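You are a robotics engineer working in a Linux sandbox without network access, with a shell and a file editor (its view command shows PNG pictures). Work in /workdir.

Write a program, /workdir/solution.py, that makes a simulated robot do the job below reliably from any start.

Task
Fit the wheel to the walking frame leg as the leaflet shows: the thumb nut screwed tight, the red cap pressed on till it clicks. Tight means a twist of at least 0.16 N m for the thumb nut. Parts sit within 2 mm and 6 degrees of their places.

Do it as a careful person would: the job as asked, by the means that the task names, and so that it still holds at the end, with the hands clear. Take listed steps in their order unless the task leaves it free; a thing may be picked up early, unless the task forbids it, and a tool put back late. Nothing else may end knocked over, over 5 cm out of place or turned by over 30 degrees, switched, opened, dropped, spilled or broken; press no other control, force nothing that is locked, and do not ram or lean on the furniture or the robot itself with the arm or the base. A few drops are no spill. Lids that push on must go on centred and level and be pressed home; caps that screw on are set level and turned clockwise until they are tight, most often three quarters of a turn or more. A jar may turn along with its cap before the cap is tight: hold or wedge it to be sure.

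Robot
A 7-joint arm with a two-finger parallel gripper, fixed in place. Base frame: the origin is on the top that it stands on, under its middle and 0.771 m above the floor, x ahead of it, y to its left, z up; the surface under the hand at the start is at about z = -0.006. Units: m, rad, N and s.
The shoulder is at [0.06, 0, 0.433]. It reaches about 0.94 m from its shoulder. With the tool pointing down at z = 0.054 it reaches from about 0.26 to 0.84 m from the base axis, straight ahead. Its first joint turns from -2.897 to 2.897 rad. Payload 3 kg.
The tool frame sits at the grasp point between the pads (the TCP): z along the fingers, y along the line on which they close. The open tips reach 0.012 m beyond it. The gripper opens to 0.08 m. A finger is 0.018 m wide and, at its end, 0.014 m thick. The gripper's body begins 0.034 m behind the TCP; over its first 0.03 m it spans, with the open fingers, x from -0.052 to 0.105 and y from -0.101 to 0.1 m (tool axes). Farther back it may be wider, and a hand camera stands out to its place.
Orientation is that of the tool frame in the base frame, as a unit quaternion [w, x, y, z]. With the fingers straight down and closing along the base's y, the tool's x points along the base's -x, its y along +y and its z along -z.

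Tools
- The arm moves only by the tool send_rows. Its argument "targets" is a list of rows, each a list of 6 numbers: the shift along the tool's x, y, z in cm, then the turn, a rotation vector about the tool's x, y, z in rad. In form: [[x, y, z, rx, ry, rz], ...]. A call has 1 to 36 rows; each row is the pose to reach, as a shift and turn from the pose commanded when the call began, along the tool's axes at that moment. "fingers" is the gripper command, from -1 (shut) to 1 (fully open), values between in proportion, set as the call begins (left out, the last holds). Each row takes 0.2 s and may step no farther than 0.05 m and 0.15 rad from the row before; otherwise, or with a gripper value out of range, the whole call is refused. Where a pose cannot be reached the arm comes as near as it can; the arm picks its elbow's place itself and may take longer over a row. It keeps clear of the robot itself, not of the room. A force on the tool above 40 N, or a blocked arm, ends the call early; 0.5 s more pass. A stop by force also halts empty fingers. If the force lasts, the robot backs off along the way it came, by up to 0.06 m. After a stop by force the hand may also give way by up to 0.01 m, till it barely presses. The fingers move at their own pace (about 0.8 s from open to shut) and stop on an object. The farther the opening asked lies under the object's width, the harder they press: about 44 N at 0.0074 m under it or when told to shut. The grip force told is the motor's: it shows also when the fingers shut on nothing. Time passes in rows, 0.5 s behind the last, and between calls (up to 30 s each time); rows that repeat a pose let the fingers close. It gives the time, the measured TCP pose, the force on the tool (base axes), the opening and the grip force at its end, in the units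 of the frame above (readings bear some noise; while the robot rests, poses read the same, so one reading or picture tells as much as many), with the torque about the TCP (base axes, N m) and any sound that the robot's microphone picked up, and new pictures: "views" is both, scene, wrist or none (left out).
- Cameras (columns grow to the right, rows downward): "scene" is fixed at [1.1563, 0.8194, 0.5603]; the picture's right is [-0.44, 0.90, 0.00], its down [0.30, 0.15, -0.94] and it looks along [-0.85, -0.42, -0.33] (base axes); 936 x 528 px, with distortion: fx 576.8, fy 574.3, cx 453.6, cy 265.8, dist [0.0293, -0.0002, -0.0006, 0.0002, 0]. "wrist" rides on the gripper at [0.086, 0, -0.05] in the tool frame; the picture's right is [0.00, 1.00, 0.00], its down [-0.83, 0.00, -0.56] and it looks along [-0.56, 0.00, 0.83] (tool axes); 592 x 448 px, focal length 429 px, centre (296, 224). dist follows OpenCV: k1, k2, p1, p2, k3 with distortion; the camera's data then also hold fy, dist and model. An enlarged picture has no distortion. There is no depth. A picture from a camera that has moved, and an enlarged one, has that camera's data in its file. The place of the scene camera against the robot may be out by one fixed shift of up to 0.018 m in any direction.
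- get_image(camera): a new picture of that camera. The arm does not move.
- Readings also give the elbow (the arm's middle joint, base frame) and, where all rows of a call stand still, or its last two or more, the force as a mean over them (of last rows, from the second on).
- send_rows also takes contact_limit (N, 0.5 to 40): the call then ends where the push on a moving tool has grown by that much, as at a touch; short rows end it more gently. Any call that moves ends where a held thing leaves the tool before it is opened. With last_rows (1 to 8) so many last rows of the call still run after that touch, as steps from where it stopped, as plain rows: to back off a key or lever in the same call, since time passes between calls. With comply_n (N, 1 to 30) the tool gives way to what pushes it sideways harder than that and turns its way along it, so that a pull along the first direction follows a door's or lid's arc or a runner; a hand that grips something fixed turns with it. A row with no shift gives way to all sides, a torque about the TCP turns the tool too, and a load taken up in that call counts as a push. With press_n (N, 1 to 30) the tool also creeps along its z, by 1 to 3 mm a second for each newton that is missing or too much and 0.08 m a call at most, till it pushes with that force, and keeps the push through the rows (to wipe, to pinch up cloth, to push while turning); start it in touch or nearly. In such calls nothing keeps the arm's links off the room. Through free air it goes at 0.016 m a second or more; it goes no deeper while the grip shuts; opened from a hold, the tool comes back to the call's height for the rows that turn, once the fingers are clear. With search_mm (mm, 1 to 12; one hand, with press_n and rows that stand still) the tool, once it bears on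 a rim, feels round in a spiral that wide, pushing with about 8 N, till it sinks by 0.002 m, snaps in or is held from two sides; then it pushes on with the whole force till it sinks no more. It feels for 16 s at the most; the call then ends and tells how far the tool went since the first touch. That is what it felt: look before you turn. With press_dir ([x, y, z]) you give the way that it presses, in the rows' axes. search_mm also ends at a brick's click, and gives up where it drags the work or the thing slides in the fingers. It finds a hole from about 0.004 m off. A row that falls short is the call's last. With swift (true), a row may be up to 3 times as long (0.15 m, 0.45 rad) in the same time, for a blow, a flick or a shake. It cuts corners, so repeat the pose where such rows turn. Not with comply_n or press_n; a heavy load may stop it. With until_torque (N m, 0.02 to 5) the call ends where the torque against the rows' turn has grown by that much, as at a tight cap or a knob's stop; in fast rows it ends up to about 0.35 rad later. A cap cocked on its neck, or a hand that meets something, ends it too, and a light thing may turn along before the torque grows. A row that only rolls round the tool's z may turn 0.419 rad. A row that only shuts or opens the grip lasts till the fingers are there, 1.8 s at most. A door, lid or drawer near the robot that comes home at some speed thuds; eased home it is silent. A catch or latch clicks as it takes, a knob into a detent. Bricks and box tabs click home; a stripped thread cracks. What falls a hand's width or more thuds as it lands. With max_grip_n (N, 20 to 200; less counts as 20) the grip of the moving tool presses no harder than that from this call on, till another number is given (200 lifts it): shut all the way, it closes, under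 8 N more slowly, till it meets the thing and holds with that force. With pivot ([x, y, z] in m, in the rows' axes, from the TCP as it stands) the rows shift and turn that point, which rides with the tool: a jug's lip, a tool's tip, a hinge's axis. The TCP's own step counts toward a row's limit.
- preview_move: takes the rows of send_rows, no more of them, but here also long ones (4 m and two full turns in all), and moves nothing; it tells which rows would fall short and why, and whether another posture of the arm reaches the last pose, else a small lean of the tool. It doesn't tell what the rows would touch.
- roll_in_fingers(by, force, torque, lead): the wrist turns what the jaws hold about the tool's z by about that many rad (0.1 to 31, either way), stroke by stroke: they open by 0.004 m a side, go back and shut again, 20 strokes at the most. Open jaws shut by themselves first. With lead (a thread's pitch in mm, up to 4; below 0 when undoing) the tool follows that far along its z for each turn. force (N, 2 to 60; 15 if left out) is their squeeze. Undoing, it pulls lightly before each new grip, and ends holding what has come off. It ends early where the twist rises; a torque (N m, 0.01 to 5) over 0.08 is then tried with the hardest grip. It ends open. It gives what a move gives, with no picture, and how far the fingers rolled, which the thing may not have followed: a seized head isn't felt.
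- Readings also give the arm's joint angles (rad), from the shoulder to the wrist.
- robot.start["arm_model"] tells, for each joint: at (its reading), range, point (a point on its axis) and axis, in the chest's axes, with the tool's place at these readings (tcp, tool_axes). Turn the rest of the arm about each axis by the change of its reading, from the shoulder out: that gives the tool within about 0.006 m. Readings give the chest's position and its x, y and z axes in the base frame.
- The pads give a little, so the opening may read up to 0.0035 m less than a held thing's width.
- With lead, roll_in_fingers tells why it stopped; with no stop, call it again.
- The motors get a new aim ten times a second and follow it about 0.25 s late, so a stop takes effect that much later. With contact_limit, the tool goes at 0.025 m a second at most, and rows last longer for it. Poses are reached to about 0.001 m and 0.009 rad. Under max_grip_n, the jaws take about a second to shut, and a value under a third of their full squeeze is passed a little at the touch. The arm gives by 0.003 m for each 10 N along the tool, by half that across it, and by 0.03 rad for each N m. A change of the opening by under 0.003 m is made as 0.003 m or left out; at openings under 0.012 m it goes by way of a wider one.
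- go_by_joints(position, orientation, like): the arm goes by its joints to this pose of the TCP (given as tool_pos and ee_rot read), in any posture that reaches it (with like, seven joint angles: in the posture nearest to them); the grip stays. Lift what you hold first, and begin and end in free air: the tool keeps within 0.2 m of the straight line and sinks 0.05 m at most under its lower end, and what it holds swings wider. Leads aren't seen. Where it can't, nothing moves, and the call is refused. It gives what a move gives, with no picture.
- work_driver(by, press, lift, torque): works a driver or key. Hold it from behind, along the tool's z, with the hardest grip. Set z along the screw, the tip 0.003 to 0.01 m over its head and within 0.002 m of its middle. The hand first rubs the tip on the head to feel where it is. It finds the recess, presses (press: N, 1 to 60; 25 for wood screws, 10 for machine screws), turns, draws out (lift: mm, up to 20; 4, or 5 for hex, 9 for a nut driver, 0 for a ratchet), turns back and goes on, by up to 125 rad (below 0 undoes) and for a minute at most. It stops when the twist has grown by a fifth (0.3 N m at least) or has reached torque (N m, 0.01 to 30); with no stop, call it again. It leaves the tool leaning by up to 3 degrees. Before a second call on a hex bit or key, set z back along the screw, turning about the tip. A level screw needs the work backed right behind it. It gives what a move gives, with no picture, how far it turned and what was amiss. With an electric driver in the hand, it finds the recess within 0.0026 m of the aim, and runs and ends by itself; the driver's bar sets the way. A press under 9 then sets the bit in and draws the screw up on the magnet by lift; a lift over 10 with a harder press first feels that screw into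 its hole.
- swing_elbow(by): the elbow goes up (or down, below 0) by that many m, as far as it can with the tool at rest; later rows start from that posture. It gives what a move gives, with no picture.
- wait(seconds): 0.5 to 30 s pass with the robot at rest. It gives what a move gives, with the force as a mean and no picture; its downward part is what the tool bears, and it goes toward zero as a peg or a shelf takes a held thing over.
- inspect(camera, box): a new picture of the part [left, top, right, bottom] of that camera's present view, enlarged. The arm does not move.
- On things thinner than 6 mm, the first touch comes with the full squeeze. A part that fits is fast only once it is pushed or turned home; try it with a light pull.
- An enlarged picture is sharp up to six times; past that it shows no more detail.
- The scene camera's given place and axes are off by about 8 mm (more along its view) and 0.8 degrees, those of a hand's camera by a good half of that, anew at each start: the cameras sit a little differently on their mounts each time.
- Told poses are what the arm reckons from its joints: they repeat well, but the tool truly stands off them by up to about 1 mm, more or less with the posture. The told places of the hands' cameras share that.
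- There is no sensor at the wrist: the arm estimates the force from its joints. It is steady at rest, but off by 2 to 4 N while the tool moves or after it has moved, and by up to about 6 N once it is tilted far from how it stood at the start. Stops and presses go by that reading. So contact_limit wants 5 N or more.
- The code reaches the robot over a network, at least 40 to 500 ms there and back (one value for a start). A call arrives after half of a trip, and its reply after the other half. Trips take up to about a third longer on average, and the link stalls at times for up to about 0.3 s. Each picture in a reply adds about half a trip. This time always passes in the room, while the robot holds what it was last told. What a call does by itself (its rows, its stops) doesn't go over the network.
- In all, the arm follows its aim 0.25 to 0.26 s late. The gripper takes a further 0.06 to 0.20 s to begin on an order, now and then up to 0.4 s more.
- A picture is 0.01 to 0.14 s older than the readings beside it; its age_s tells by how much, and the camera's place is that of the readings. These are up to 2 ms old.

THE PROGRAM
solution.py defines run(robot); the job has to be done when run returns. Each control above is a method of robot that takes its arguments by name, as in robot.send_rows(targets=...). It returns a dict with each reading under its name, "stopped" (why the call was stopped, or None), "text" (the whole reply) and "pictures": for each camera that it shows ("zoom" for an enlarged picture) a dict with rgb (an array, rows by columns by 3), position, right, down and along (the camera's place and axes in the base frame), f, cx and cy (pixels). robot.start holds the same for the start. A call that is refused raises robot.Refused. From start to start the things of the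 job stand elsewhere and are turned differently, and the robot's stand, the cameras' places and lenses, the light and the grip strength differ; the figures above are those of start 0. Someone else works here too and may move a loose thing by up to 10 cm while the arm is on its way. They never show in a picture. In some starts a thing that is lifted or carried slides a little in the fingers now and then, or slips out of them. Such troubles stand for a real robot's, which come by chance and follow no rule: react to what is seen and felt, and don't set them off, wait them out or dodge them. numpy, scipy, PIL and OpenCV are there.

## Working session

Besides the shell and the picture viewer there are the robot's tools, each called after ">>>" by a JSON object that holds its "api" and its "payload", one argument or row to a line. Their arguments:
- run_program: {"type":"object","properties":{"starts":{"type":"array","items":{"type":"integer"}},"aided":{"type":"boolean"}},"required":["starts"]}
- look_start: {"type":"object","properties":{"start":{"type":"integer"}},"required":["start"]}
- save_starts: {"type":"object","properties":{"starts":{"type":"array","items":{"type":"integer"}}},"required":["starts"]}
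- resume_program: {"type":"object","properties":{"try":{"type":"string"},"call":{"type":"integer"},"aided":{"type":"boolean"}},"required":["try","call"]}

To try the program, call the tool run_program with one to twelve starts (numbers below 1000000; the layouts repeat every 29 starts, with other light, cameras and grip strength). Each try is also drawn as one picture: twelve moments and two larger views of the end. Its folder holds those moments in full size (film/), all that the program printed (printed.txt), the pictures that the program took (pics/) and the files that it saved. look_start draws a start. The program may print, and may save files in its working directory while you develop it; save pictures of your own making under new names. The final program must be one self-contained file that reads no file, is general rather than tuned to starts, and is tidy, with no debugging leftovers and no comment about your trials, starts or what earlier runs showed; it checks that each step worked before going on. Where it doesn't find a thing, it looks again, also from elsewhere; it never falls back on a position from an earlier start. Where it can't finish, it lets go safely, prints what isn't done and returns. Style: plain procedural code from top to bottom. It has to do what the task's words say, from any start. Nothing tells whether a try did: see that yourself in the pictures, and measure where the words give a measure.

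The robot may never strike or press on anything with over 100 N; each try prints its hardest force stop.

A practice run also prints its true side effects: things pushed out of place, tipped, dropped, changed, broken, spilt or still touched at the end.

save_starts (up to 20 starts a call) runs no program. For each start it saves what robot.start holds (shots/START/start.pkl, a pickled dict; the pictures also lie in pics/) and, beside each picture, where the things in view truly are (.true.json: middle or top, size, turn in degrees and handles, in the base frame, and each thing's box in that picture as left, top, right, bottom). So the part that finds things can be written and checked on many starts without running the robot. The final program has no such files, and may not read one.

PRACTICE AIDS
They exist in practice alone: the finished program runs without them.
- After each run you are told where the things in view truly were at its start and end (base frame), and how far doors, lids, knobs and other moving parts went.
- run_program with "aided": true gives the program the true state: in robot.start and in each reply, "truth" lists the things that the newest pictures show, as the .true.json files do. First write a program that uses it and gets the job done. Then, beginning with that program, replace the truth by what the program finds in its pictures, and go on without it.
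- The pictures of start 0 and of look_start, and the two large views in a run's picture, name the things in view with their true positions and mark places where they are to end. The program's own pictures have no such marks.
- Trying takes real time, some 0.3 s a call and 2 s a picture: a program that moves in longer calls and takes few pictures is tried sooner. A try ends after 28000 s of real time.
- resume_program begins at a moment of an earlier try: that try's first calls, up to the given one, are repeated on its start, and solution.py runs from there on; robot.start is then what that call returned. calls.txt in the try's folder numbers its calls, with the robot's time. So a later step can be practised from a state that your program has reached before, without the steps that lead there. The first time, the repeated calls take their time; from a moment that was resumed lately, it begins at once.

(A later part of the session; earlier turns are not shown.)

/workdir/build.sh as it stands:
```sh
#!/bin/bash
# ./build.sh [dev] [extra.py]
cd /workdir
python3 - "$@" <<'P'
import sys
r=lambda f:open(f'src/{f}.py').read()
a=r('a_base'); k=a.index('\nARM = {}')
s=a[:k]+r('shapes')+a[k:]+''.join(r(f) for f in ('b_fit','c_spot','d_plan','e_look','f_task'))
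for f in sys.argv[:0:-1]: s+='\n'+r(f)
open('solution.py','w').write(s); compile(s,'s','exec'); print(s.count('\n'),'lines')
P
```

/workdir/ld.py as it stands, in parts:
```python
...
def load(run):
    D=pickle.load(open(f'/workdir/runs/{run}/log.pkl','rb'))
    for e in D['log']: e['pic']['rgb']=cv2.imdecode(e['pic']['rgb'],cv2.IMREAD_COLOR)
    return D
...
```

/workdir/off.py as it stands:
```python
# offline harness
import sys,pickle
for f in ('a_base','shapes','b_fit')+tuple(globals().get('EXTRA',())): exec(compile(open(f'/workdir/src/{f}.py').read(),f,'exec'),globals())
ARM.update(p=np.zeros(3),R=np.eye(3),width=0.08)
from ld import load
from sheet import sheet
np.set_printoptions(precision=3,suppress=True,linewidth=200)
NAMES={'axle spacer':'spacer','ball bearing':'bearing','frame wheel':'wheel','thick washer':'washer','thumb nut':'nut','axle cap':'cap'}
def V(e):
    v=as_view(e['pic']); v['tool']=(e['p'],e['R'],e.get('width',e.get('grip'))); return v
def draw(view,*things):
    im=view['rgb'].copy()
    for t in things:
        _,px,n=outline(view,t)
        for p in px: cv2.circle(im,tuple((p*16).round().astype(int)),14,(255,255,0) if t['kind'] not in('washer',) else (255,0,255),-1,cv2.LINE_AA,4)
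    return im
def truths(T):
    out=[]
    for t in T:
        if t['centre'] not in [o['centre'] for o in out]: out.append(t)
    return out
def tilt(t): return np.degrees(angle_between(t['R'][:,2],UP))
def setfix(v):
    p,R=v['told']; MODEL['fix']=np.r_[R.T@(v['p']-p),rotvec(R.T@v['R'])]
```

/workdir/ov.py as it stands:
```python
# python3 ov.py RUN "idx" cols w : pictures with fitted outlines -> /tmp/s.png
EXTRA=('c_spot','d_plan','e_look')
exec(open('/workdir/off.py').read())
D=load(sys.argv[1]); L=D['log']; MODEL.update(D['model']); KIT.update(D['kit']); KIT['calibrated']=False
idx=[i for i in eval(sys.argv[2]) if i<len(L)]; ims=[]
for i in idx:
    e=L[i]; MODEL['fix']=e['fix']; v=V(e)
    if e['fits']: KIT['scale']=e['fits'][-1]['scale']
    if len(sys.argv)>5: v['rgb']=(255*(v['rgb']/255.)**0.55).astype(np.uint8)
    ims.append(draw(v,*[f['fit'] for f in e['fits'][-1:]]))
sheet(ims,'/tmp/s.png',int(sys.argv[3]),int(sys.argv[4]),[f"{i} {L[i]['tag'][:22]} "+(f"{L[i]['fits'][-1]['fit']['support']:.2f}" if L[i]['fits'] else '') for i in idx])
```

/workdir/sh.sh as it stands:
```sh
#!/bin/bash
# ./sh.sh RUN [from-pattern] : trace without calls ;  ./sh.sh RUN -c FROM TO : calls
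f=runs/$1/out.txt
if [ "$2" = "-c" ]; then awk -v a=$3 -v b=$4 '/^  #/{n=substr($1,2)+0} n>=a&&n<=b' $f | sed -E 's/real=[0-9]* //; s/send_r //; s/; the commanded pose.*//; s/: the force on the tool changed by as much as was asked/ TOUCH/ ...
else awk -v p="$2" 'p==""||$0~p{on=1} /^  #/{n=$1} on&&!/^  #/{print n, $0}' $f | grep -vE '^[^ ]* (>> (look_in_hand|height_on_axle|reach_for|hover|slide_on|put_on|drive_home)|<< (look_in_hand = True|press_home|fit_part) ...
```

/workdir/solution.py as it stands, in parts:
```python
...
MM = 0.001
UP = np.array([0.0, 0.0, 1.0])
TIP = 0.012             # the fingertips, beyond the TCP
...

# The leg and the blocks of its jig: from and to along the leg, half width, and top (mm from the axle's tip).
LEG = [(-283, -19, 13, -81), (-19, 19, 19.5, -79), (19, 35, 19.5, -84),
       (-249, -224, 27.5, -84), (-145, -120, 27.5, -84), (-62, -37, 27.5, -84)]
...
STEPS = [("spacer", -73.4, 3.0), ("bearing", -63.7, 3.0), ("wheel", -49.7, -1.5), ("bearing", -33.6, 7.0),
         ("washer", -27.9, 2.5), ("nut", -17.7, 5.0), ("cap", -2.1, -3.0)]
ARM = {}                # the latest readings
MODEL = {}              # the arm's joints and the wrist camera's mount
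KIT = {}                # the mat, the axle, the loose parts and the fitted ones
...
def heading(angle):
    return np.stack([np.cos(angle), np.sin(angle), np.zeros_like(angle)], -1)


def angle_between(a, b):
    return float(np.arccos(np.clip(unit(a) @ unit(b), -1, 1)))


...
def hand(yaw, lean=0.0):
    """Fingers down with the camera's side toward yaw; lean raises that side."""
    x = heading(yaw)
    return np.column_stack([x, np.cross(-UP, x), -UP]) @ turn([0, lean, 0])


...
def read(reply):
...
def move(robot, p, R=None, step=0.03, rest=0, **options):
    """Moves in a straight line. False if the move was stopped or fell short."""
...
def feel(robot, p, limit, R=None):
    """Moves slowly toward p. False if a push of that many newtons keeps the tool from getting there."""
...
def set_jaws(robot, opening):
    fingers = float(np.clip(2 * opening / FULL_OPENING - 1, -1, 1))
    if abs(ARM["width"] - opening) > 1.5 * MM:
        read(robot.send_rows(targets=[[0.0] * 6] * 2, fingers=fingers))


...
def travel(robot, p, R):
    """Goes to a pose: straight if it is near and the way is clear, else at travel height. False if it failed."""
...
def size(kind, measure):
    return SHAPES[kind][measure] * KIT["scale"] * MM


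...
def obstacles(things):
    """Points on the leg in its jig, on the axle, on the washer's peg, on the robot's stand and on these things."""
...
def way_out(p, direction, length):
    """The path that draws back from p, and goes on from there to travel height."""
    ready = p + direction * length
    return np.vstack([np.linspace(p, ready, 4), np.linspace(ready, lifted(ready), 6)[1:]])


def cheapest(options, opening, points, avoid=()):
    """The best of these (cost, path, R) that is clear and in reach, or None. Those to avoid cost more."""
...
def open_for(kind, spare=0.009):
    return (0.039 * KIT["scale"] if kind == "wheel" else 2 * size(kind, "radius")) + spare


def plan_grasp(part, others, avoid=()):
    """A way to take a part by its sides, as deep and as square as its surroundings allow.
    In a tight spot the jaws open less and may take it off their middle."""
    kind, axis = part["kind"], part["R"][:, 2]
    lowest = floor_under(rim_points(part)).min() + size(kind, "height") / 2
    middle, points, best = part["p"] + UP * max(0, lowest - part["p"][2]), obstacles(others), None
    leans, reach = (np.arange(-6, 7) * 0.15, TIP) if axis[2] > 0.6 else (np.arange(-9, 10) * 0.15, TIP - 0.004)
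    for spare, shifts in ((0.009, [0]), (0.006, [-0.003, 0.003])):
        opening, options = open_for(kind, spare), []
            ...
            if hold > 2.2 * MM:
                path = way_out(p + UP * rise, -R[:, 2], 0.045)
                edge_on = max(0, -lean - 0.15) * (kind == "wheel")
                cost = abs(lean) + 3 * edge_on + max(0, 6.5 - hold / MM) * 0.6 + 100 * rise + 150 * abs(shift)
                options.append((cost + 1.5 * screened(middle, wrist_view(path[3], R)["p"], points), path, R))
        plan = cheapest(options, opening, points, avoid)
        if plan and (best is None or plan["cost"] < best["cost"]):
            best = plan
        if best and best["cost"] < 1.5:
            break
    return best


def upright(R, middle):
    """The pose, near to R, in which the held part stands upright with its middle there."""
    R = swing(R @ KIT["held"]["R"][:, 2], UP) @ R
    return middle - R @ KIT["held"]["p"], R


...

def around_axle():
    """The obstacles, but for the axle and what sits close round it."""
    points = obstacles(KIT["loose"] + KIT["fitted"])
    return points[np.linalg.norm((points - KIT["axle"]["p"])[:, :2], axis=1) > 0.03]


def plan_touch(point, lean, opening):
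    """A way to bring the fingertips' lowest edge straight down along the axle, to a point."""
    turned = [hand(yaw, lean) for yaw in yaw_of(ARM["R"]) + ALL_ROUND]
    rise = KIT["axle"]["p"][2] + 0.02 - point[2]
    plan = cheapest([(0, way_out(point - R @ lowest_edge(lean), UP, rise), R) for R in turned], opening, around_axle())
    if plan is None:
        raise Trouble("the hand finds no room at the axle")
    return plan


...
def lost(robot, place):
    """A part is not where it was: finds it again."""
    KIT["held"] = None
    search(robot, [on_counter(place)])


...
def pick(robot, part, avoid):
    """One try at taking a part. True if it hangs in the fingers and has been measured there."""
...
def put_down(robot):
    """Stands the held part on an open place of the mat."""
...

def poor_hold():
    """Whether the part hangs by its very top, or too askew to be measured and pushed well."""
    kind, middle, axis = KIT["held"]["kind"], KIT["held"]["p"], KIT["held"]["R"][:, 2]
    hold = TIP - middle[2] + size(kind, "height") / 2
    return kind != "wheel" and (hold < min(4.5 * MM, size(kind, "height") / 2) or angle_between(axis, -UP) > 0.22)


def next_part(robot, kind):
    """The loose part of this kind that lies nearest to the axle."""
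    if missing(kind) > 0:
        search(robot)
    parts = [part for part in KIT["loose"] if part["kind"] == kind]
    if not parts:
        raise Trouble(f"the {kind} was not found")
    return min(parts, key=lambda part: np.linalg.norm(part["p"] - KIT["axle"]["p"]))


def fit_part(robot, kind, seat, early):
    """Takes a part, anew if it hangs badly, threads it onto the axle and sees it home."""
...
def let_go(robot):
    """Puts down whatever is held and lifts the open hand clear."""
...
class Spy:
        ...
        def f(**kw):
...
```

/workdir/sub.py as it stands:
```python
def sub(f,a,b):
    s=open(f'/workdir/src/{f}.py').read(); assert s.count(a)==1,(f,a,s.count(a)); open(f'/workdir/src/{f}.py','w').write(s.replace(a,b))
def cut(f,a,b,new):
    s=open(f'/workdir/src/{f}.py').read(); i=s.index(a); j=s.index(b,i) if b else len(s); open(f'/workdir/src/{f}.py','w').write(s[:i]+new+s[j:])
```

```bash
cd /workdir && cp -r src /tmp/src_026; python3 sm.py 026; ./sh.sh 026_start103 -c 206 227 | cut -c1-180; n=$(grep -c " picture " runs/026_start103/out.txt); python3 ov.py 026_start103 "range($n-4,$n)" 4 390
```

```text
87: see_a | spa#53 h0.5 | bea#80 h23.3 press h0.2 | whe#140 h-0.3 | bea#179 h7.2 press h-0.1 | was#237 h-0.4 | nut#257 h10.0 screw h0.1 | cap#299 #320 SNAP h0.5
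88: see_a | spa#54 h-0.2 | bea#87 h27.3 press h-0.3 | whe#147 h-0.3 | bea#181 h7.9 press h0.3 | was#231 h-0.6 | nut#256 put_d h7.3 screw h0.3 | cap#307 #333 SNAP h0.4
90: see_a | spa#53 h-0.4 | bea#81 h23.8 press h-0.2 | whe#145 put_d #185 LEFT lost #191pick=F h-0.6 | bea#225 h6.9 press h-0.3 | was#275 h-0.4 | nut#295 put_d h9.0 screw h0.0 | cap#351 #374 SNAP h-0.2
91: see_a | spa#53 h-2.4 | bea#78 h30.0 press h-0.2 | whe#135 h-0.1 | bea#171 h11.9 press h5.9 press #231 FSTOP h-0.1 | was#236 h-0.2 | nut#255 h9.2 screw h-0.2 | cap#297 low(79 fit_lying@reac cap 0.04) lost #306pick=F put_d #343 SNAP h0.7
92: see_a | spa#53 low(26 height_on spacer 0.55) h0.5 | bea#84 h26.3 press h-0.5 | whe#138 h-0.6 | bea#172 h8.5 press h0.1 | was#223 h-0.7 | nut#246 h9.3 screw h0.1 | cap#283 put_d #294 LEFT lost put_d #339 SNAP h-0.2
93: see_a | spa#53 h0.2 | bea#79 h24.8 press h0.2 | whe#135 h-0.1 | bea#172 h6.6 press h0.2 | was#224 h-0.6 | nut#243 h10.5 screw h0.2 | cap#285 #308 SNAP h0.7
94: see_a | spa#52 h-0.7 | bea#78 h25.9 press h0.2 | whe#136 h-0.1 | bea#171 h8.1 press h0.1 | was#230 h0.2 | nut#252 put_d h10.9 screw h0.3 | cap#309 #328 SNAP h0.6
95: see_a | spa#53 h-0.3 | bea#82 h33.8 press h17.8 press h-0.3 | whe#157 h-0.2 | bea#190 h7.5 press h0.3 | was#241 h-0.3 | nut#262 put_d h8.0 screw h0.2 | cap#316 #337 SNAP h0.1
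96: see_a | spa#52 h-0.8 | bea#84 h24.0 press h-0.0 | whe#143 put_d h-0.6 | bea#200 h9.8 press h-0.1 | was#256 h-0.5 | nut#279 h7.9 screw h-0.0 | cap#318 #345 SNAP h0.1
103: see_a | spa#51 h-0.1 | bea#80 h23.7 press h0.2 | whe#135 put_d h0.4 | bea#191 #203 LEFT #203hover=F lost #225put_on_axle=F
  #206 picture 58 wide_picture<scan<search<lost
  #207 picture 59 close_picture<scan<search<lost
FIT pic 59 fit_lying<scan<search bearing sup 0.26 p [0.0938 0.5859 0.002 ] tilt 11.5 d [-3.2, -0.1, 3.3]  cpu 0.4
  #208 picture 60 close_picture<scan<search<lost
FIT pic 60 fit_lying<scan<search bearing sup 0.15 p [ 0.0685  0.5406 -0.0005] tilt 6.6 d [1.4, 6.5, 0.8]  cpu 0.4
  #209 picture 61 close_picture<scan<search<lost
FIT pic 61 fit_lying<scan<search bearing sup 0.19 p [0.0611 0.5113 0.0025] tilt 10.1 d [-2.0, -7.7, 3.8]  cpu 0.4
  #210 go_by_ sweep<travel<go_and_see<search t=272.0 [0.1331, 0.5557, 0.2068] F [-1.3, 0.9, 2.7] Mz 0.14 w 0.0794 {} 
  #211 picture 62 wide_picture<scan<search<lost
  #212 picture 63 close_picture<scan<search<lost
FIT pic 63 fit_lying<scan<search bearing sup 0.26 p [0.0986 0.5825 0.0005] tilt 17.5 d [1.5, -2.5, 1.8]  cpu 0.4
  #213 go_by_ sweep<travel<go_and_see<search t=275.2 [0.0847, 0.4681, 0.266] F [-1.0, 2.5, -0.9] Mz 0.04 w 0.0794 {} 
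  #214 picture 64 wide_picture<scan<search<lost
  #215 picture 65 close_picture<scan<search<lost
FIT pic 65 fit_lying<scan<search bearing sup 0.17 p [0.0375 0.4221 0.0031] tilt 7.8 d [-2.0, -7.3, 4.4]  cpu 0.4
  #216 picture 66 close_picture<scan<search<lost
FIT pic 66 fit_lying<scan<search bearing sup 0.17 p [0.0436 0.4463 0.0022] tilt 4.7 d [-1.9, -8.1, 3.5]  cpu 0.4
  #217 go_by_ sweep<travel<go_and_see<search t=279.8 [0.1354, 0.6622, 0.2664] F [-0.6, 2.0, -1.0] Mz 0.08 w 0.0794 {} 
  #218 picture 67 wide_picture<scan<search<lost
  #219 picture 68 close_picture<scan<search<lost
FIT pic 68 fit_lying<scan<search bearing sup 0.38 p [0.0908 0.5739 0.0081] tilt 12.7 d [0.5, 1.3, 9.4]  cpu 0.4
  #220 move<travel<go_and_see<search t=282.3 [0.1609, 0.7561, 0.2568] F [-3.0, 1.0, 1.1] Mz 0.01 w 0.0794 {} 
  #221 picture 69 wide_picture<scan<search<lost
  #222 picture 70 close_picture<scan<search<lost
FIT pic 70 fit_lying<scan<search bearing sup 0.04 p [ 0.2978  0.7832 -0.0016] tilt 9.0 d [0.1, 0.2, -0.2]  cpu 0.4
  #223 move<travel<go_and_see<search t=285.7 [0.0874, 0.6073, 0.2063] F [-1.5, 1.0, -1.3] Mz 0.09 w 0.0794 {} 
  #224 picture 71 wide_picture<scan<search<lost
  #225 picture 72 close_picture<scan<search<lost
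FIT pic 72 fit_lying<scan<search bearing sup 0.25 p [0.0935 0.5865 0.0019] tilt 9.1 d [-2.9, -0.1, 3.2]  cpu 0.4
FIT pic 72 fit_fallen<scan<search bearing sup 0.85 p [0.096  0.5817 0.0616] tilt 1.0 d [-0.4, -4.8, 63.0]  cpu 0.7
<< search = None
<< lost = None
<< put_on_axle = False
>> pick <bearing [0.096  0.5817 0.0616]> .
>> reach_for <bearing [0.096  0.5817 0.0616]> .
>> let_go
  #226 set_jaws<let_go t=292.7 [0.0878, 0.6074, 0.2063] F [-1.2, 1.0, -2.2] Mz 0.08 w 0.0794 {'fingers': 1.0} 
  #227 move<let_go t=293.5 [0.0877, 0.6072, 0.2156] F [-1.1, 2.5, -2.6] Mz -0.09 w 0.0794 {} 
<< let_go = None
```

View /tmp/s.png

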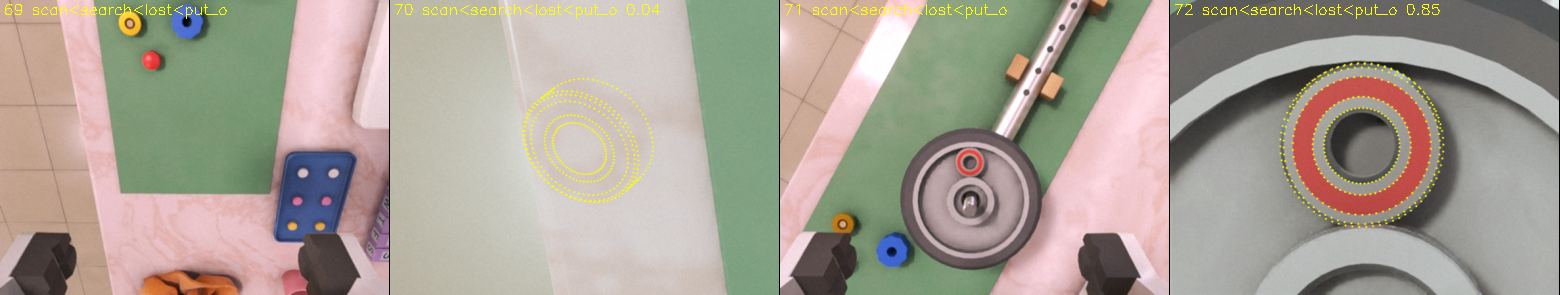

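```bash
cd /workdir && python3 - <<'P'
exec(open('/workdir/sub.py').read())
sub('d_plan','''def plan_grasp(part, others, avoid=()):''','''def plan_from_dish(part, others, avoid):
    """A way to take a part that has fallen into the wheel's dish, or None if it lies elsewhere.
    Between hub and rim the fingers have room only if they barely open and keep close to the hub."""
    hub, rim = np.array(DISH) * KIT["scale"] * MM
    opening = open_for(part["kind"], 0.003)
    for wheel in [other for other in others if other["kind"] == "wheel"]:
        x, y, z = part["p"] - wheel["p"]
        if np.hypot(x, y) < rim and z > 0 and opening < rim - hub + 0.005:
            nearest = np.sqrt(hub ** 2 - (opening / 2) ** 2) + 0.009
            farthest = np.sqrt(rim ** 2 - (opening / 2 + 0.014) ** 2) - 0.009
            inward = (hub + rim - nearest - farthest) / 2 + (-0.3, 0.4, -1.0)[len(avoid) % 3] * MM
            yaw = np.arctan2(y, x)
            path = way_out(part["p"] - heading(yaw) * inward + UP * (TIP - 1.5 * MM), UP, 0.045)
            points = beyond_hub(obstacles([other for other in others if other is not wheel]))
            return cheapest([(0.0, path, hand(yaw)), (1.0, path, hand(yaw + np.pi))], opening, points, avoid)
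    return None


def plan_grasp(part, others, avoid=()):''')
sub('d_plan','''        if best and best["cost"] < 1.5:
            break
    return best
''','''        if best and best["cost"] < 1.5:
            return best
    return plan_from_dish(part, others, avoid) or best
''')
cut('d_plan','def around_axle():','def plan_touch(','''def beyond_hub(points):
    """These obstacles, but for the axle and what sits close round it."""
    return points[np.linalg.norm((points - KIT["axle"]["p"])[:, :2], axis=1) > 0.03]


def around_axle():
    return beyond_hub(obstacles(KIT["loose"] + KIT["fitted"]))


''')
sub('shapes','''
# The leg and the blocks''','''DISH = (19.05, 43.75)   # the wheel's hollow, from its hub to its rim

# The leg and the blocks''')
cut('f_task','def poor_hold():','def next_part(','''def poor_hold():
    """Whether the part hangs by its very top, by the pads' edge or too askew to be measured and pushed well."""
    kind, middle, axis = KIT["held"]["kind"], KIT["held"]["p"], KIT["held"]["R"][:, 2]
    shallow = TIP - middle[2] + size(kind, "height") / 2 < min(4.5 * MM, size(kind, "height") / 2)
    return kind != "wheel" and (shallow or abs(middle[0]) > 0.006 or angle_between(axis, -UP) > 0.22)


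''')
P
cat > mkres.py <<'P'
# python3 mkres.py RUN : src/x_resume.py that carries on with the KIT of that run's end
import sys,pickle,base64
D=pickle.load(open(f'/workdir/runs/{sys.argv[1]}/log.pkl','rb'))
blob=base64.b64encode(pickle.dumps((D['model'],D['kit']))).decode()
extra=open(f'/workdir/src/{sys.argv[2]}.py').read() if len(sys.argv)>2 else 'def _practice(robot): pass\n'
open('/workdir/src/x_resume.py','w').write(f'''
import pickle as _p, base64 as _b
{extra}
def run(robot):
    m, k = _p.loads(_b.b64decode("{blob}")); MODEL.update(m); KIT.update(k); KIT['loose'] = []
    read(robot.wait(seconds=0.5))
    try:
        if not _practice(robot):
            for kind, seat, early in STEPS[len(STEPS) - len(KIT['to_fit']):]:
                fit_part(robot, kind, seat, early)
                KIT["to_fit"].remove(kind)
        print("Done")
    except Trouble as t: print('Not done', t)
    let_go(robot)
''')
P
cat > src/x_dish.py <<'P'
def _drop_in_dish(robot, yaw):
    w = [f for f in KIT['fitted'] if f['kind'] == 'wheel'][0]; kind = KIT['held']['kind']
    target = w['p'] + heading(yaw) * 0.0314 * KIT['scale'] + UP * (0.0185 + size(kind, 'height') / 2)
    plan = cheapest([(0, way_out(upright(hand(y), target)[0], UP, 0.04), upright(hand(y), target)[1]) for y in (yaw, yaw + np.pi)], open_for(kind), around_axle())
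    travel(robot, plan['ready'], plan['R']); feel(robot, plan['p'], 6, plan['R']); set_jaws(robot, open_for(kind)); move(robot, plan['ready'])
    lost(robot, ARM['p'])
def _practice(robot):
    lost(robot, KIT['axle']['p'])
    for kind, yaw in (('bearing', None), ('bearing', 0.5), ('washer', 2.0), ('washer', -1.0), ('cap', 3.0)):
        if yaw is not None:
            for _ in range(3):
                if pick(robot, next_part(robot, kind), []): break
            _drop_in_dish(robot, yaw)
        avoid = []
        for k in range(6):
            part = next_part(robot, kind)
            if pick(robot, part, avoid):
                print(kind, part['p'], 'taken at try', k, KIT['held']['p'] * 1000, KIT['held']['R'][:, 2]); put_down(robot); break
        else:
            print(kind, 'not taken'); return True
    return True
P
python3 mkres.py 026_start103 x_dish; ./build.sh dev x_resume; grep -n "^def run\|development logger" solution.py
```

```text
1590 lines
1448:def run(robot):
1487:def run(robot):
1501:# ---- development logger
1583:def run(robot):
```

>>> {"api": "resume_program", "payload": {
  "try": "026_start103",
  "call": 227
}}

```text
start 103: the program ran to its end; ended at 689 s after 288 calls; force stops 0; side effects: none; picture: runs/027_start103/film.png
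truly, at the start (base frame, m): walking frame leg middle [0.056, 0.487, 0.049], turned 75.0 degrees; axle spacer middle [0.186, 0.529, 0.001], turned -89.0 degrees; ball bearing middle [0.162, 0.462, -0.001], turned 55.0 degrees; frame wheel middle [0.188, 0.815, 0.012], turned 143.0 degrees; ball bearing middle [0.122, 0.369, -0.001], turned 75.0 degrees; thick washer middle [0.209, 0.679, 0.005], turned 75.0 degrees; thumb nut middle [0.152, 0.692, 0.003], turned 158.0 degrees; axle cap middle [0.165, 0.637, 0.003], turned -162.0 degrees
truly, at the end (base frame, m): walking frame leg middle [0.055, 0.485, 0.049], turned 75.0 degrees; frame wheel middle [0.089, 0.61, 0.054], turned 144.0 degrees; ball bearing middle [0.122, 0.428, -0.001], turned 42.0 degrees; thick washer middle [0.174, 0.477, -0.003], turned 108.0 degrees; thumb nut middle [0.152, 0.692, 0.003], turned 158.0 degrees; axle cap middle [0.199, 0.72, 0.003], turned -57.0 degrees; wheel jig middle [0.121, 0.604, 0.005], turned 75.0 degrees; crusher lever middle [-0.087, 0.686, 0.136], turned to 80.0 degrees (shut 0.0, open 80.0); tablet middle [0.053, 0.906, -0.002], turned 165.0 degrees; tablet crusher middle [-0.069, 0.757, 0.025], turned 165.0 degrees; tablet middle [0.064, 0.95, -0.002], turned 165.0 degrees; tablet middle [0.014, 0.917, -0.002], turned 165.0 degrees; tablet counting tray middle [0.045, 0.955, -0.003], turned 75.0 degrees; tablet middle [0.026, 0.96, -0.002], turned 165.0 degrees; tablet middle [0.076, 0.994, -0.002], turned 165.0 degrees; tablet middle [0.037, 1.004, -0.002], turned 165.0 degrees
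truly, parts that move: crusher lever turns from 0 (shut) to 80 (open) degrees: 80 at the start, 80 to 80 on the way, 80 at the end; sunday lid turns from 0 (shut) to 115 (open) degrees: -0 at the start, -0 to -0 on the way, -0 at the end; top hearing drawer slides from 0 (shut) to 380 (open) mm: 37 at the start, 37 to 37 on the way, 37 at the end
bearing [0.0959 0.5811 0.0608] taken at try 0 [ 6.8697 -0.0591 10.6642] [ 0.0096 -0.005  -0.9999]
bearing [0.1147 0.6272 0.0614] taken at try 0 [ 7.3628 -0.0269 10.8707] [ 0.0151  0.0054 -0.9999]
washer [0.0731 0.6406 0.0616] taken at try 0 [-7.1763  0.2698 11.5415] [-0.0378 -0.0029 -0.9993]
washer [0.1049 0.584  0.0593] taken at try 0 [7.3607 0.2336 9.7841] [ 0.0078 -0.0036 -1.    ]
cap [0.0582 0.6154 0.0653] taken at try 0 [3.803  0.5315 8.9574] [-0.015   0.0003 -0.9999]
Done
```

```bash
cd /workdir && ./build.sh dev && wc -l solution.py && cat build.sh && ls src
```

```text
1554 lines
1554 solution.py
#!/bin/bash
# ./build.sh [dev] [extra.py]
cd /workdir
python3 - "$@" <<'P'
import sys
r=lambda f:open(f'src/{f}.py').read()
a=r('a_base'); k=a.index('\nARM = {}')
s=a[:k]+r('shapes')+a[k:]+''.join(r(f) for f in ('b_fit','c_spot','d_plan','e_look','f_task'))
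for f in sys.argv[:0:-1]: s+='\n'+r(f)
open('solution.py','w').write(s); compile(s,'s','exec'); print(s.count('\n'),'lines')
P
a_base.py
b_fit.py
c_spot.py
d_plan.py
dev.py
e_look.py
f_task.py
shapes.py
x_collect.py
x_dish.py
x_prev.py
x_probe.py
x_resume.py
x_tumble.py
```

```bash
cd /workdir && cat src/f_task.py
```

```text
# ----------------------------------------------------------------- handling

def other_than(part):
    return [other for other in KIT["loose"] if other is not part]


def lost(robot, place):
    """A part is not where it was: finds it again."""
    KIT["held"] = None
    search(robot, [on_counter(place)])


def reach_for(robot, part, avoid):
    """Brings the open hand up to a part and looks at it there. Returns the part as seen and the grasp."""
    for attempt in range(5):
        plan = plan_grasp(part, other_than(part) + KIT["fitted"], avoid)
        if plan is None:
            raise Trouble(f"the hand finds no room to take the {part['kind']}")
        set_jaws(robot, plan["opening"])
        near = np.linalg.norm(plan["ready"] - ARM["p"]) < 0.012 and turned_from(plan["R"]) < 0.3
        if not (move(robot, plan["ready"], plan["R"], rest=1) if near else travel(robot, plan["ready"], plan["R"])):
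            avoid.append(plan["R"])
            continue
        view = close_picture(robot, part["p"], size(part["kind"], "radius") + 0.012)
        seen = fit_lying(view, part, 0.012)
        KIT["loose"] = other_than(part) + ([seen] if seen else [])
        if seen is None:
            lost(robot, part["p"])
            avoid.append(plan["R"])
            break
        if alike(seen, part, (1.5 + 0.7 * attempt) * MM, 0.05 + 0.02 * attempt):
            plan.update(p=plan["p"] + seen["p"] - part["p"], ready=plan["ready"] + seen["p"] - part["p"])
            settle(robot, plan["ready"], plan["R"], 1.2 * MM)
            return seen, plan
        part = seen
    return part, None


def pick(robot, part, avoid):
    """One try at taking a part. True if it hangs in the fingers and has been measured there."""
    kind = part["kind"]
    part, plan = reach_for(robot, part, avoid)
    if plan is None:
        return False
    back = -plan["R"][:, 2]
    if not any(ease(robot, plan["p"] + back * short, plan["R"], back, 7) for short in (0, MM, 2 * MM)):
        avoid.append(plan["R"])
        move(robot, plan["ready"])
        return False
    set_jaws(robot, 0)
    KIT["loose"] = other_than(part)
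    KIT["held"] = body(kind, (part["p"] - ARM["p"]) @ ARM["R"], ARM["R"].T @ part["R"])
    move(robot, ARM["p"] + UP * 0.006, step=0.003)
    move(robot, plan["ready"] + UP * 0.004, step=0.015)
    if holding() and look_in_hand(robot):
        return True
    avoid.append(plan["R"])
    if holding():
        feel(robot, plan["p"] + UP * MM, 7)
        set_jaws(robot, plan["opening"])
        move(robot, plan["ready"])
    lost(robot, part["p"])
    return False


def put_down(robot):
    """Stands the held part on an open place of the mat."""
    kind, avoid = KIT["held"]["kind"], []
    for _ in range(3):
        plan = plan_put_down(avoid)
        if plan is None:
            break
        place = on_counter(plan["p"] + plan["R"] @ KIT["held"]["p"])
        arrived = travel(robot, plan["ready"], plan["R"])
        if not holding():
            lost(robot, ARM["p"])
            return
        if arrived:
            look_in_hand(robot)
            p, R = resting(place, yaw_of(ARM["R"]))
            ease(robot, p - UP * 1.5 * MM, R, UP, 5)
            KIT["loose"].append(body(kind, place + UP * size(kind, "height") / 2))
            set_jaws(robot, open_for(kind))
            KIT["held"] = None
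            move(robot, ARM["p"] + UP * 0.045, step=0.015)
            return
        avoid.append(plan["R"])
    raise Trouble(f"there is no free place for the {kind}")


def grasp_cost(part, fitted):
    plan = plan_grasp(part, [other for other in other_than(part) if other["kind"] != "wheel"] + fitted)
    return plan["cost"] if plan else np.inf


def clear_way_for_wheel(robot, seat):
    """Sees where the parts lie now, and moves those that the fitted wheel would keep the hand from."""
    wheel, avoid = body("wheel", on_axle(seat)), []
    KIT["loose"] = []
    search(robot)
    for attempt in range(12):
        covered = [part for part in KIT["loose"] if part["kind"] != "wheel"
                   and grasp_cost(part, [wheel]) > grasp_cost(part, []) + 0.6 + 0.1 * attempt]
        if not covered:
            return
        if pick(robot, covered[0], avoid):
            put_down(robot)
            avoid = []
    raise Trouble("parts still lie where the wheel would cover them")


# ----------------------------------------------------------------- assembly

def hover(robot, avoid):
    """Brings the held part, upright, to just over the axle's tip. False if that did not work.
    The tip is measured anew on the way, unless the part is the wheel, which hides it."""
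    kind = KIT["held"]["kind"]
    plan = plan_threading(avoid)
    if plan is None:
        return False
    avoid.append(plan["R"])
    if not (travel(robot, on_axle(70), plan["R"]) if kind == "wheel" else look_at_axle(robot, plan["R"])):
        return False
    for attempt in range(5):
        p, R = upright(ARM["R"], KIT["axle"]["p"] + UP * (size(kind, "height") / 2 + 0.005))
        if np.linalg.norm(p - ARM["p"]) < 1.5 * MM and turned_from(R) < 0.03 + 0.012 * attempt:
            settle(robot, p, R)
            return True
        move(robot, p, R, step=0.012, rest=1)
        if not (holding() and look_in_hand(robot)):
            break
    return False


def slide_on(robot, seat, early):
    """Slides the held part down the axle as far as the hand can follow. True if it is on.
    Where it catches on the tip, it is lifted and tried a little to the side."""
    kind, tip = KIT["held"]["kind"], KIT["axle"]["p"]
    end, R = upright(ARM["R"], on_axle(seat + early))
    end[2] += max(0, (end - tip) @ R[:, 2] - PALM + 0.005) / -R[2, 2]

    def depth():
        return tip[2] - (ARM["p"] + ARM["R"] @ KIT["held"]["p"])[2] + size(kind, "height") / 2

    entered = (12 if kind == "wheel" else 1) * MM
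    sides = [(0, 0), (1.5, 0), (-1.5, 0), (0, 1.3), (0, -1.3), (0, 0)]
    for count, (x, y) in enumerate(sides, 1):
        p = end + hand(yaw_of(R)) @ [x * MM, y * MM, 0]
        settle(robot, np.r_[p[:2], ARM["p"][2]], R, 0.7 * MM)
        if not feel(robot, p, 6, R) and holding() and kind != "nut" and (depth() > entered or count == len(sides)):
            push(robot, p, R, 30)
        if not holding():
            return False
        if depth() > min(size(kind, "height") * 0.8, 0.005 if kind == "cap" else 1):
            return True
        entered = min(entered, depth() + 1.2 * MM)
        move(robot, ARM["p"] + UP * (max(depth(), 0) + 0.004), R, step=0.005)
    return False


def withdraw(robot):
    """Draws the hand straight up, off the axle."""
    move(robot, ARM["p"] + UP * max(KIT["axle"]["p"][2] + 0.035 - ARM["p"][2], 0.01), step=0.015)


def put_on_axle(robot, kind, seat, early):
    """One try at threading the held part. It ends on the axle or, failing that, loose on the counter."""
    avoid = []
    for _ in range(3):
        if hover(robot, avoid) and slide_on(robot, seat, early):
            set_jaws(robot, open_for(kind))
            KIT.update(held=None, capped=kind == "cap")
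            withdraw(robot)
            return True
        if not holding():
            lost(robot, ARM["p"])
            return False
    put_down(robot)
    return False


def press_home(robot, kind, seat, over, force):
    """Pushes a part down the axle with the fingertips. Far down, the hand leans so that its palm passes the tip."""
    top = seat + SHAPES[kind]["height"] / 2
    lean = 0.82 if top < -38 else 0.0
    opening = {"wheel": 0.026, "cap": 0.0}.get(kind, 2 * size("axle", "radius") + 0.004)
    plan = plan_touch(on_axle(top), lean, opening)
    set_jaws(robot, opening)
    look_at_axle(robot, plan["R"])
    R = plan["R"]
    seated = on_axle(top) - R @ lowest_edge(lean)
    ready = seated + UP * (max(-top * KIT["scale"] * MM, over) + 0.01)
    move(robot, ready, R, step=0.015)
    if feel(robot, seated + UP * (over + 0.002), 8, R):
        push(robot, seated - UP * 0.003, R, force)
    move(robot, ready, R, step=0.015)


def twist(robot, p, angle, torque):
    """Takes the nut at p and turns it clockwise, by about that angle at most. True if it meets the torque."""
    while angle > 0.5 and feel(robot, p, 7):
        read(robot.roll_in_fingers(by=float(min(angle, 20)), lead=PITCH / MM, torque=torque))
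        if "torque asked for" in ARM["text"]:
            return True
        if ARM["stopped"]:
            break
        angle -= max(float(ARM["text"].partition("fingers rolled:")[2].split()[0]), 3.0)
    return False


def screw_down(robot, seat, over):
    """Runs the nut down and tightens it. True if a fresh grip then finds it tight."""
    set_jaws(robot, open_for("nut", 0.013))
    R = hand(bearing_of(KIT["axle"]["p"])[0] + np.pi - MODEL["range"][6].mean())
    look_at_axle(robot, R)
    p = on_axle(seat - 2) + UP * TIP
    move(robot, p + UP * 0.04, R, step=0.015)
    settle(robot, p + UP * 0.04, R)
    twist(robot, p, 2 * np.pi * (over / PITCH + 1), FULL_TORQUE)
    tight = ARM["width"] > open_for("nut") and twist(robot, p, 1.5, PROOF_TORQUE)
    withdraw(robot)
    return tight


def drive_home(robot, kind, seat):
    """Sees a threaded part to its seat. False if it turns out not to be on the axle."""
    tight, tolerance = False, {"spacer": 3.5, "cap": 2.5}.get(kind, 1.8) * MM
    for attempt in range(8):
        over = height_on_axle(robot, kind, seat)
        if over is None:
            return False
        fast = {"nut": tight, "cap": "snap" in ARM["heard"]}.get(kind, over < 0.55 * tolerance or attempt > 1)
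        if fast and over < tolerance:
            KIT["fitted"].append(body(kind, on_axle(seat) + UP * over))
            return True
        if kind == "nut":
            tight = screw_down(robot, seat, over)
        else:
            press_home(robot, kind, seat, over, 34 if attempt else 30)
    raise Trouble(f"the {kind} is on the axle but not home")


def poor_hold():
    """Whether the part hangs by its very top, by the pads' edge or too askew to be measured and pushed well."""
    kind, middle, axis = KIT["held"]["kind"], KIT["held"]["p"], KIT["held"]["R"][:, 2]
    shallow = TIP - middle[2] + size(kind, "height") / 2 < min(4.5 * MM, size(kind, "height") / 2)
    return kind != "wheel" and (shallow or abs(middle[0]) > 0.006 or angle_between(axis, -UP) > 0.22)


def next_part(robot, kind):
    """The loose part of this kind that lies nearest to the axle."""
    if missing(kind) > 0:
        search(robot)
    parts = [part for part in KIT["loose"] if part["kind"] == kind]
    if not parts:
        raise Trouble(f"the {kind} was not found")
    return min(parts, key=lambda part: np.linalg.norm(part["p"] - KIT["axle"]["p"]))


def fit_part(robot, kind, seat, early):
    """Takes a part, anew if it hangs badly, threads it onto the axle and sees it home."""
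    avoid, regrasps = [], 0
    for _ in range(14):
        if kind == "wheel":
            clear_way_for_wheel(robot, seat)
        if not pick(robot, next_part(robot, kind), avoid):
            continue
        ARM["heard"], avoid = "", []
        regrasps = regrasps + 1 if poor_hold() and regrasps < 2 else 0
        if regrasps:
            put_down(robot)
        elif put_on_axle(robot, kind, seat, early):
            if drive_home(robot, kind, seat):
                return
            lost(robot, KIT["axle"]["p"])
    raise Trouble(f"the {kind} did not get onto the axle")


def let_go(robot):
    """Puts down whatever is held and lifts the open hand clear."""
    try:
        if holding():
            put_down(robot)
    except Trouble:
        feel(robot, on_counter(ARM["p"]), 5)
    set_jaws(robot, max(ARM["width"] + 0.01, 0.03))
    move(robot, ARM["p"] + UP * max(KIT["mat_z"] + 0.22 - ARM["p"][2], 0.01), step=0.02)


def run(robot):
    wake(robot)
    KIT.clear()
    KIT.update(scale=1.0, mat_z=0.0, calibrated=False, capped=False, held=None, loose=[], fitted=[], pegs=[],
               to_fit=[kind for kind, _, _ in STEPS])
    try:
        measure_kit(robot)
        for kind, seat, early in STEPS:
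            fit_part(robot, kind, seat, early)
            KIT["to_fit"].remove(kind)
        print("Done: the wheel is fitted, the nut is tight and the cap has clicked on.")
    except (Trouble, robot.Refused) as trouble:
        print(f"Not done: {trouble}. Still to fit: {', '.join(KIT['to_fit'])}.")
    let_go(robot)
```

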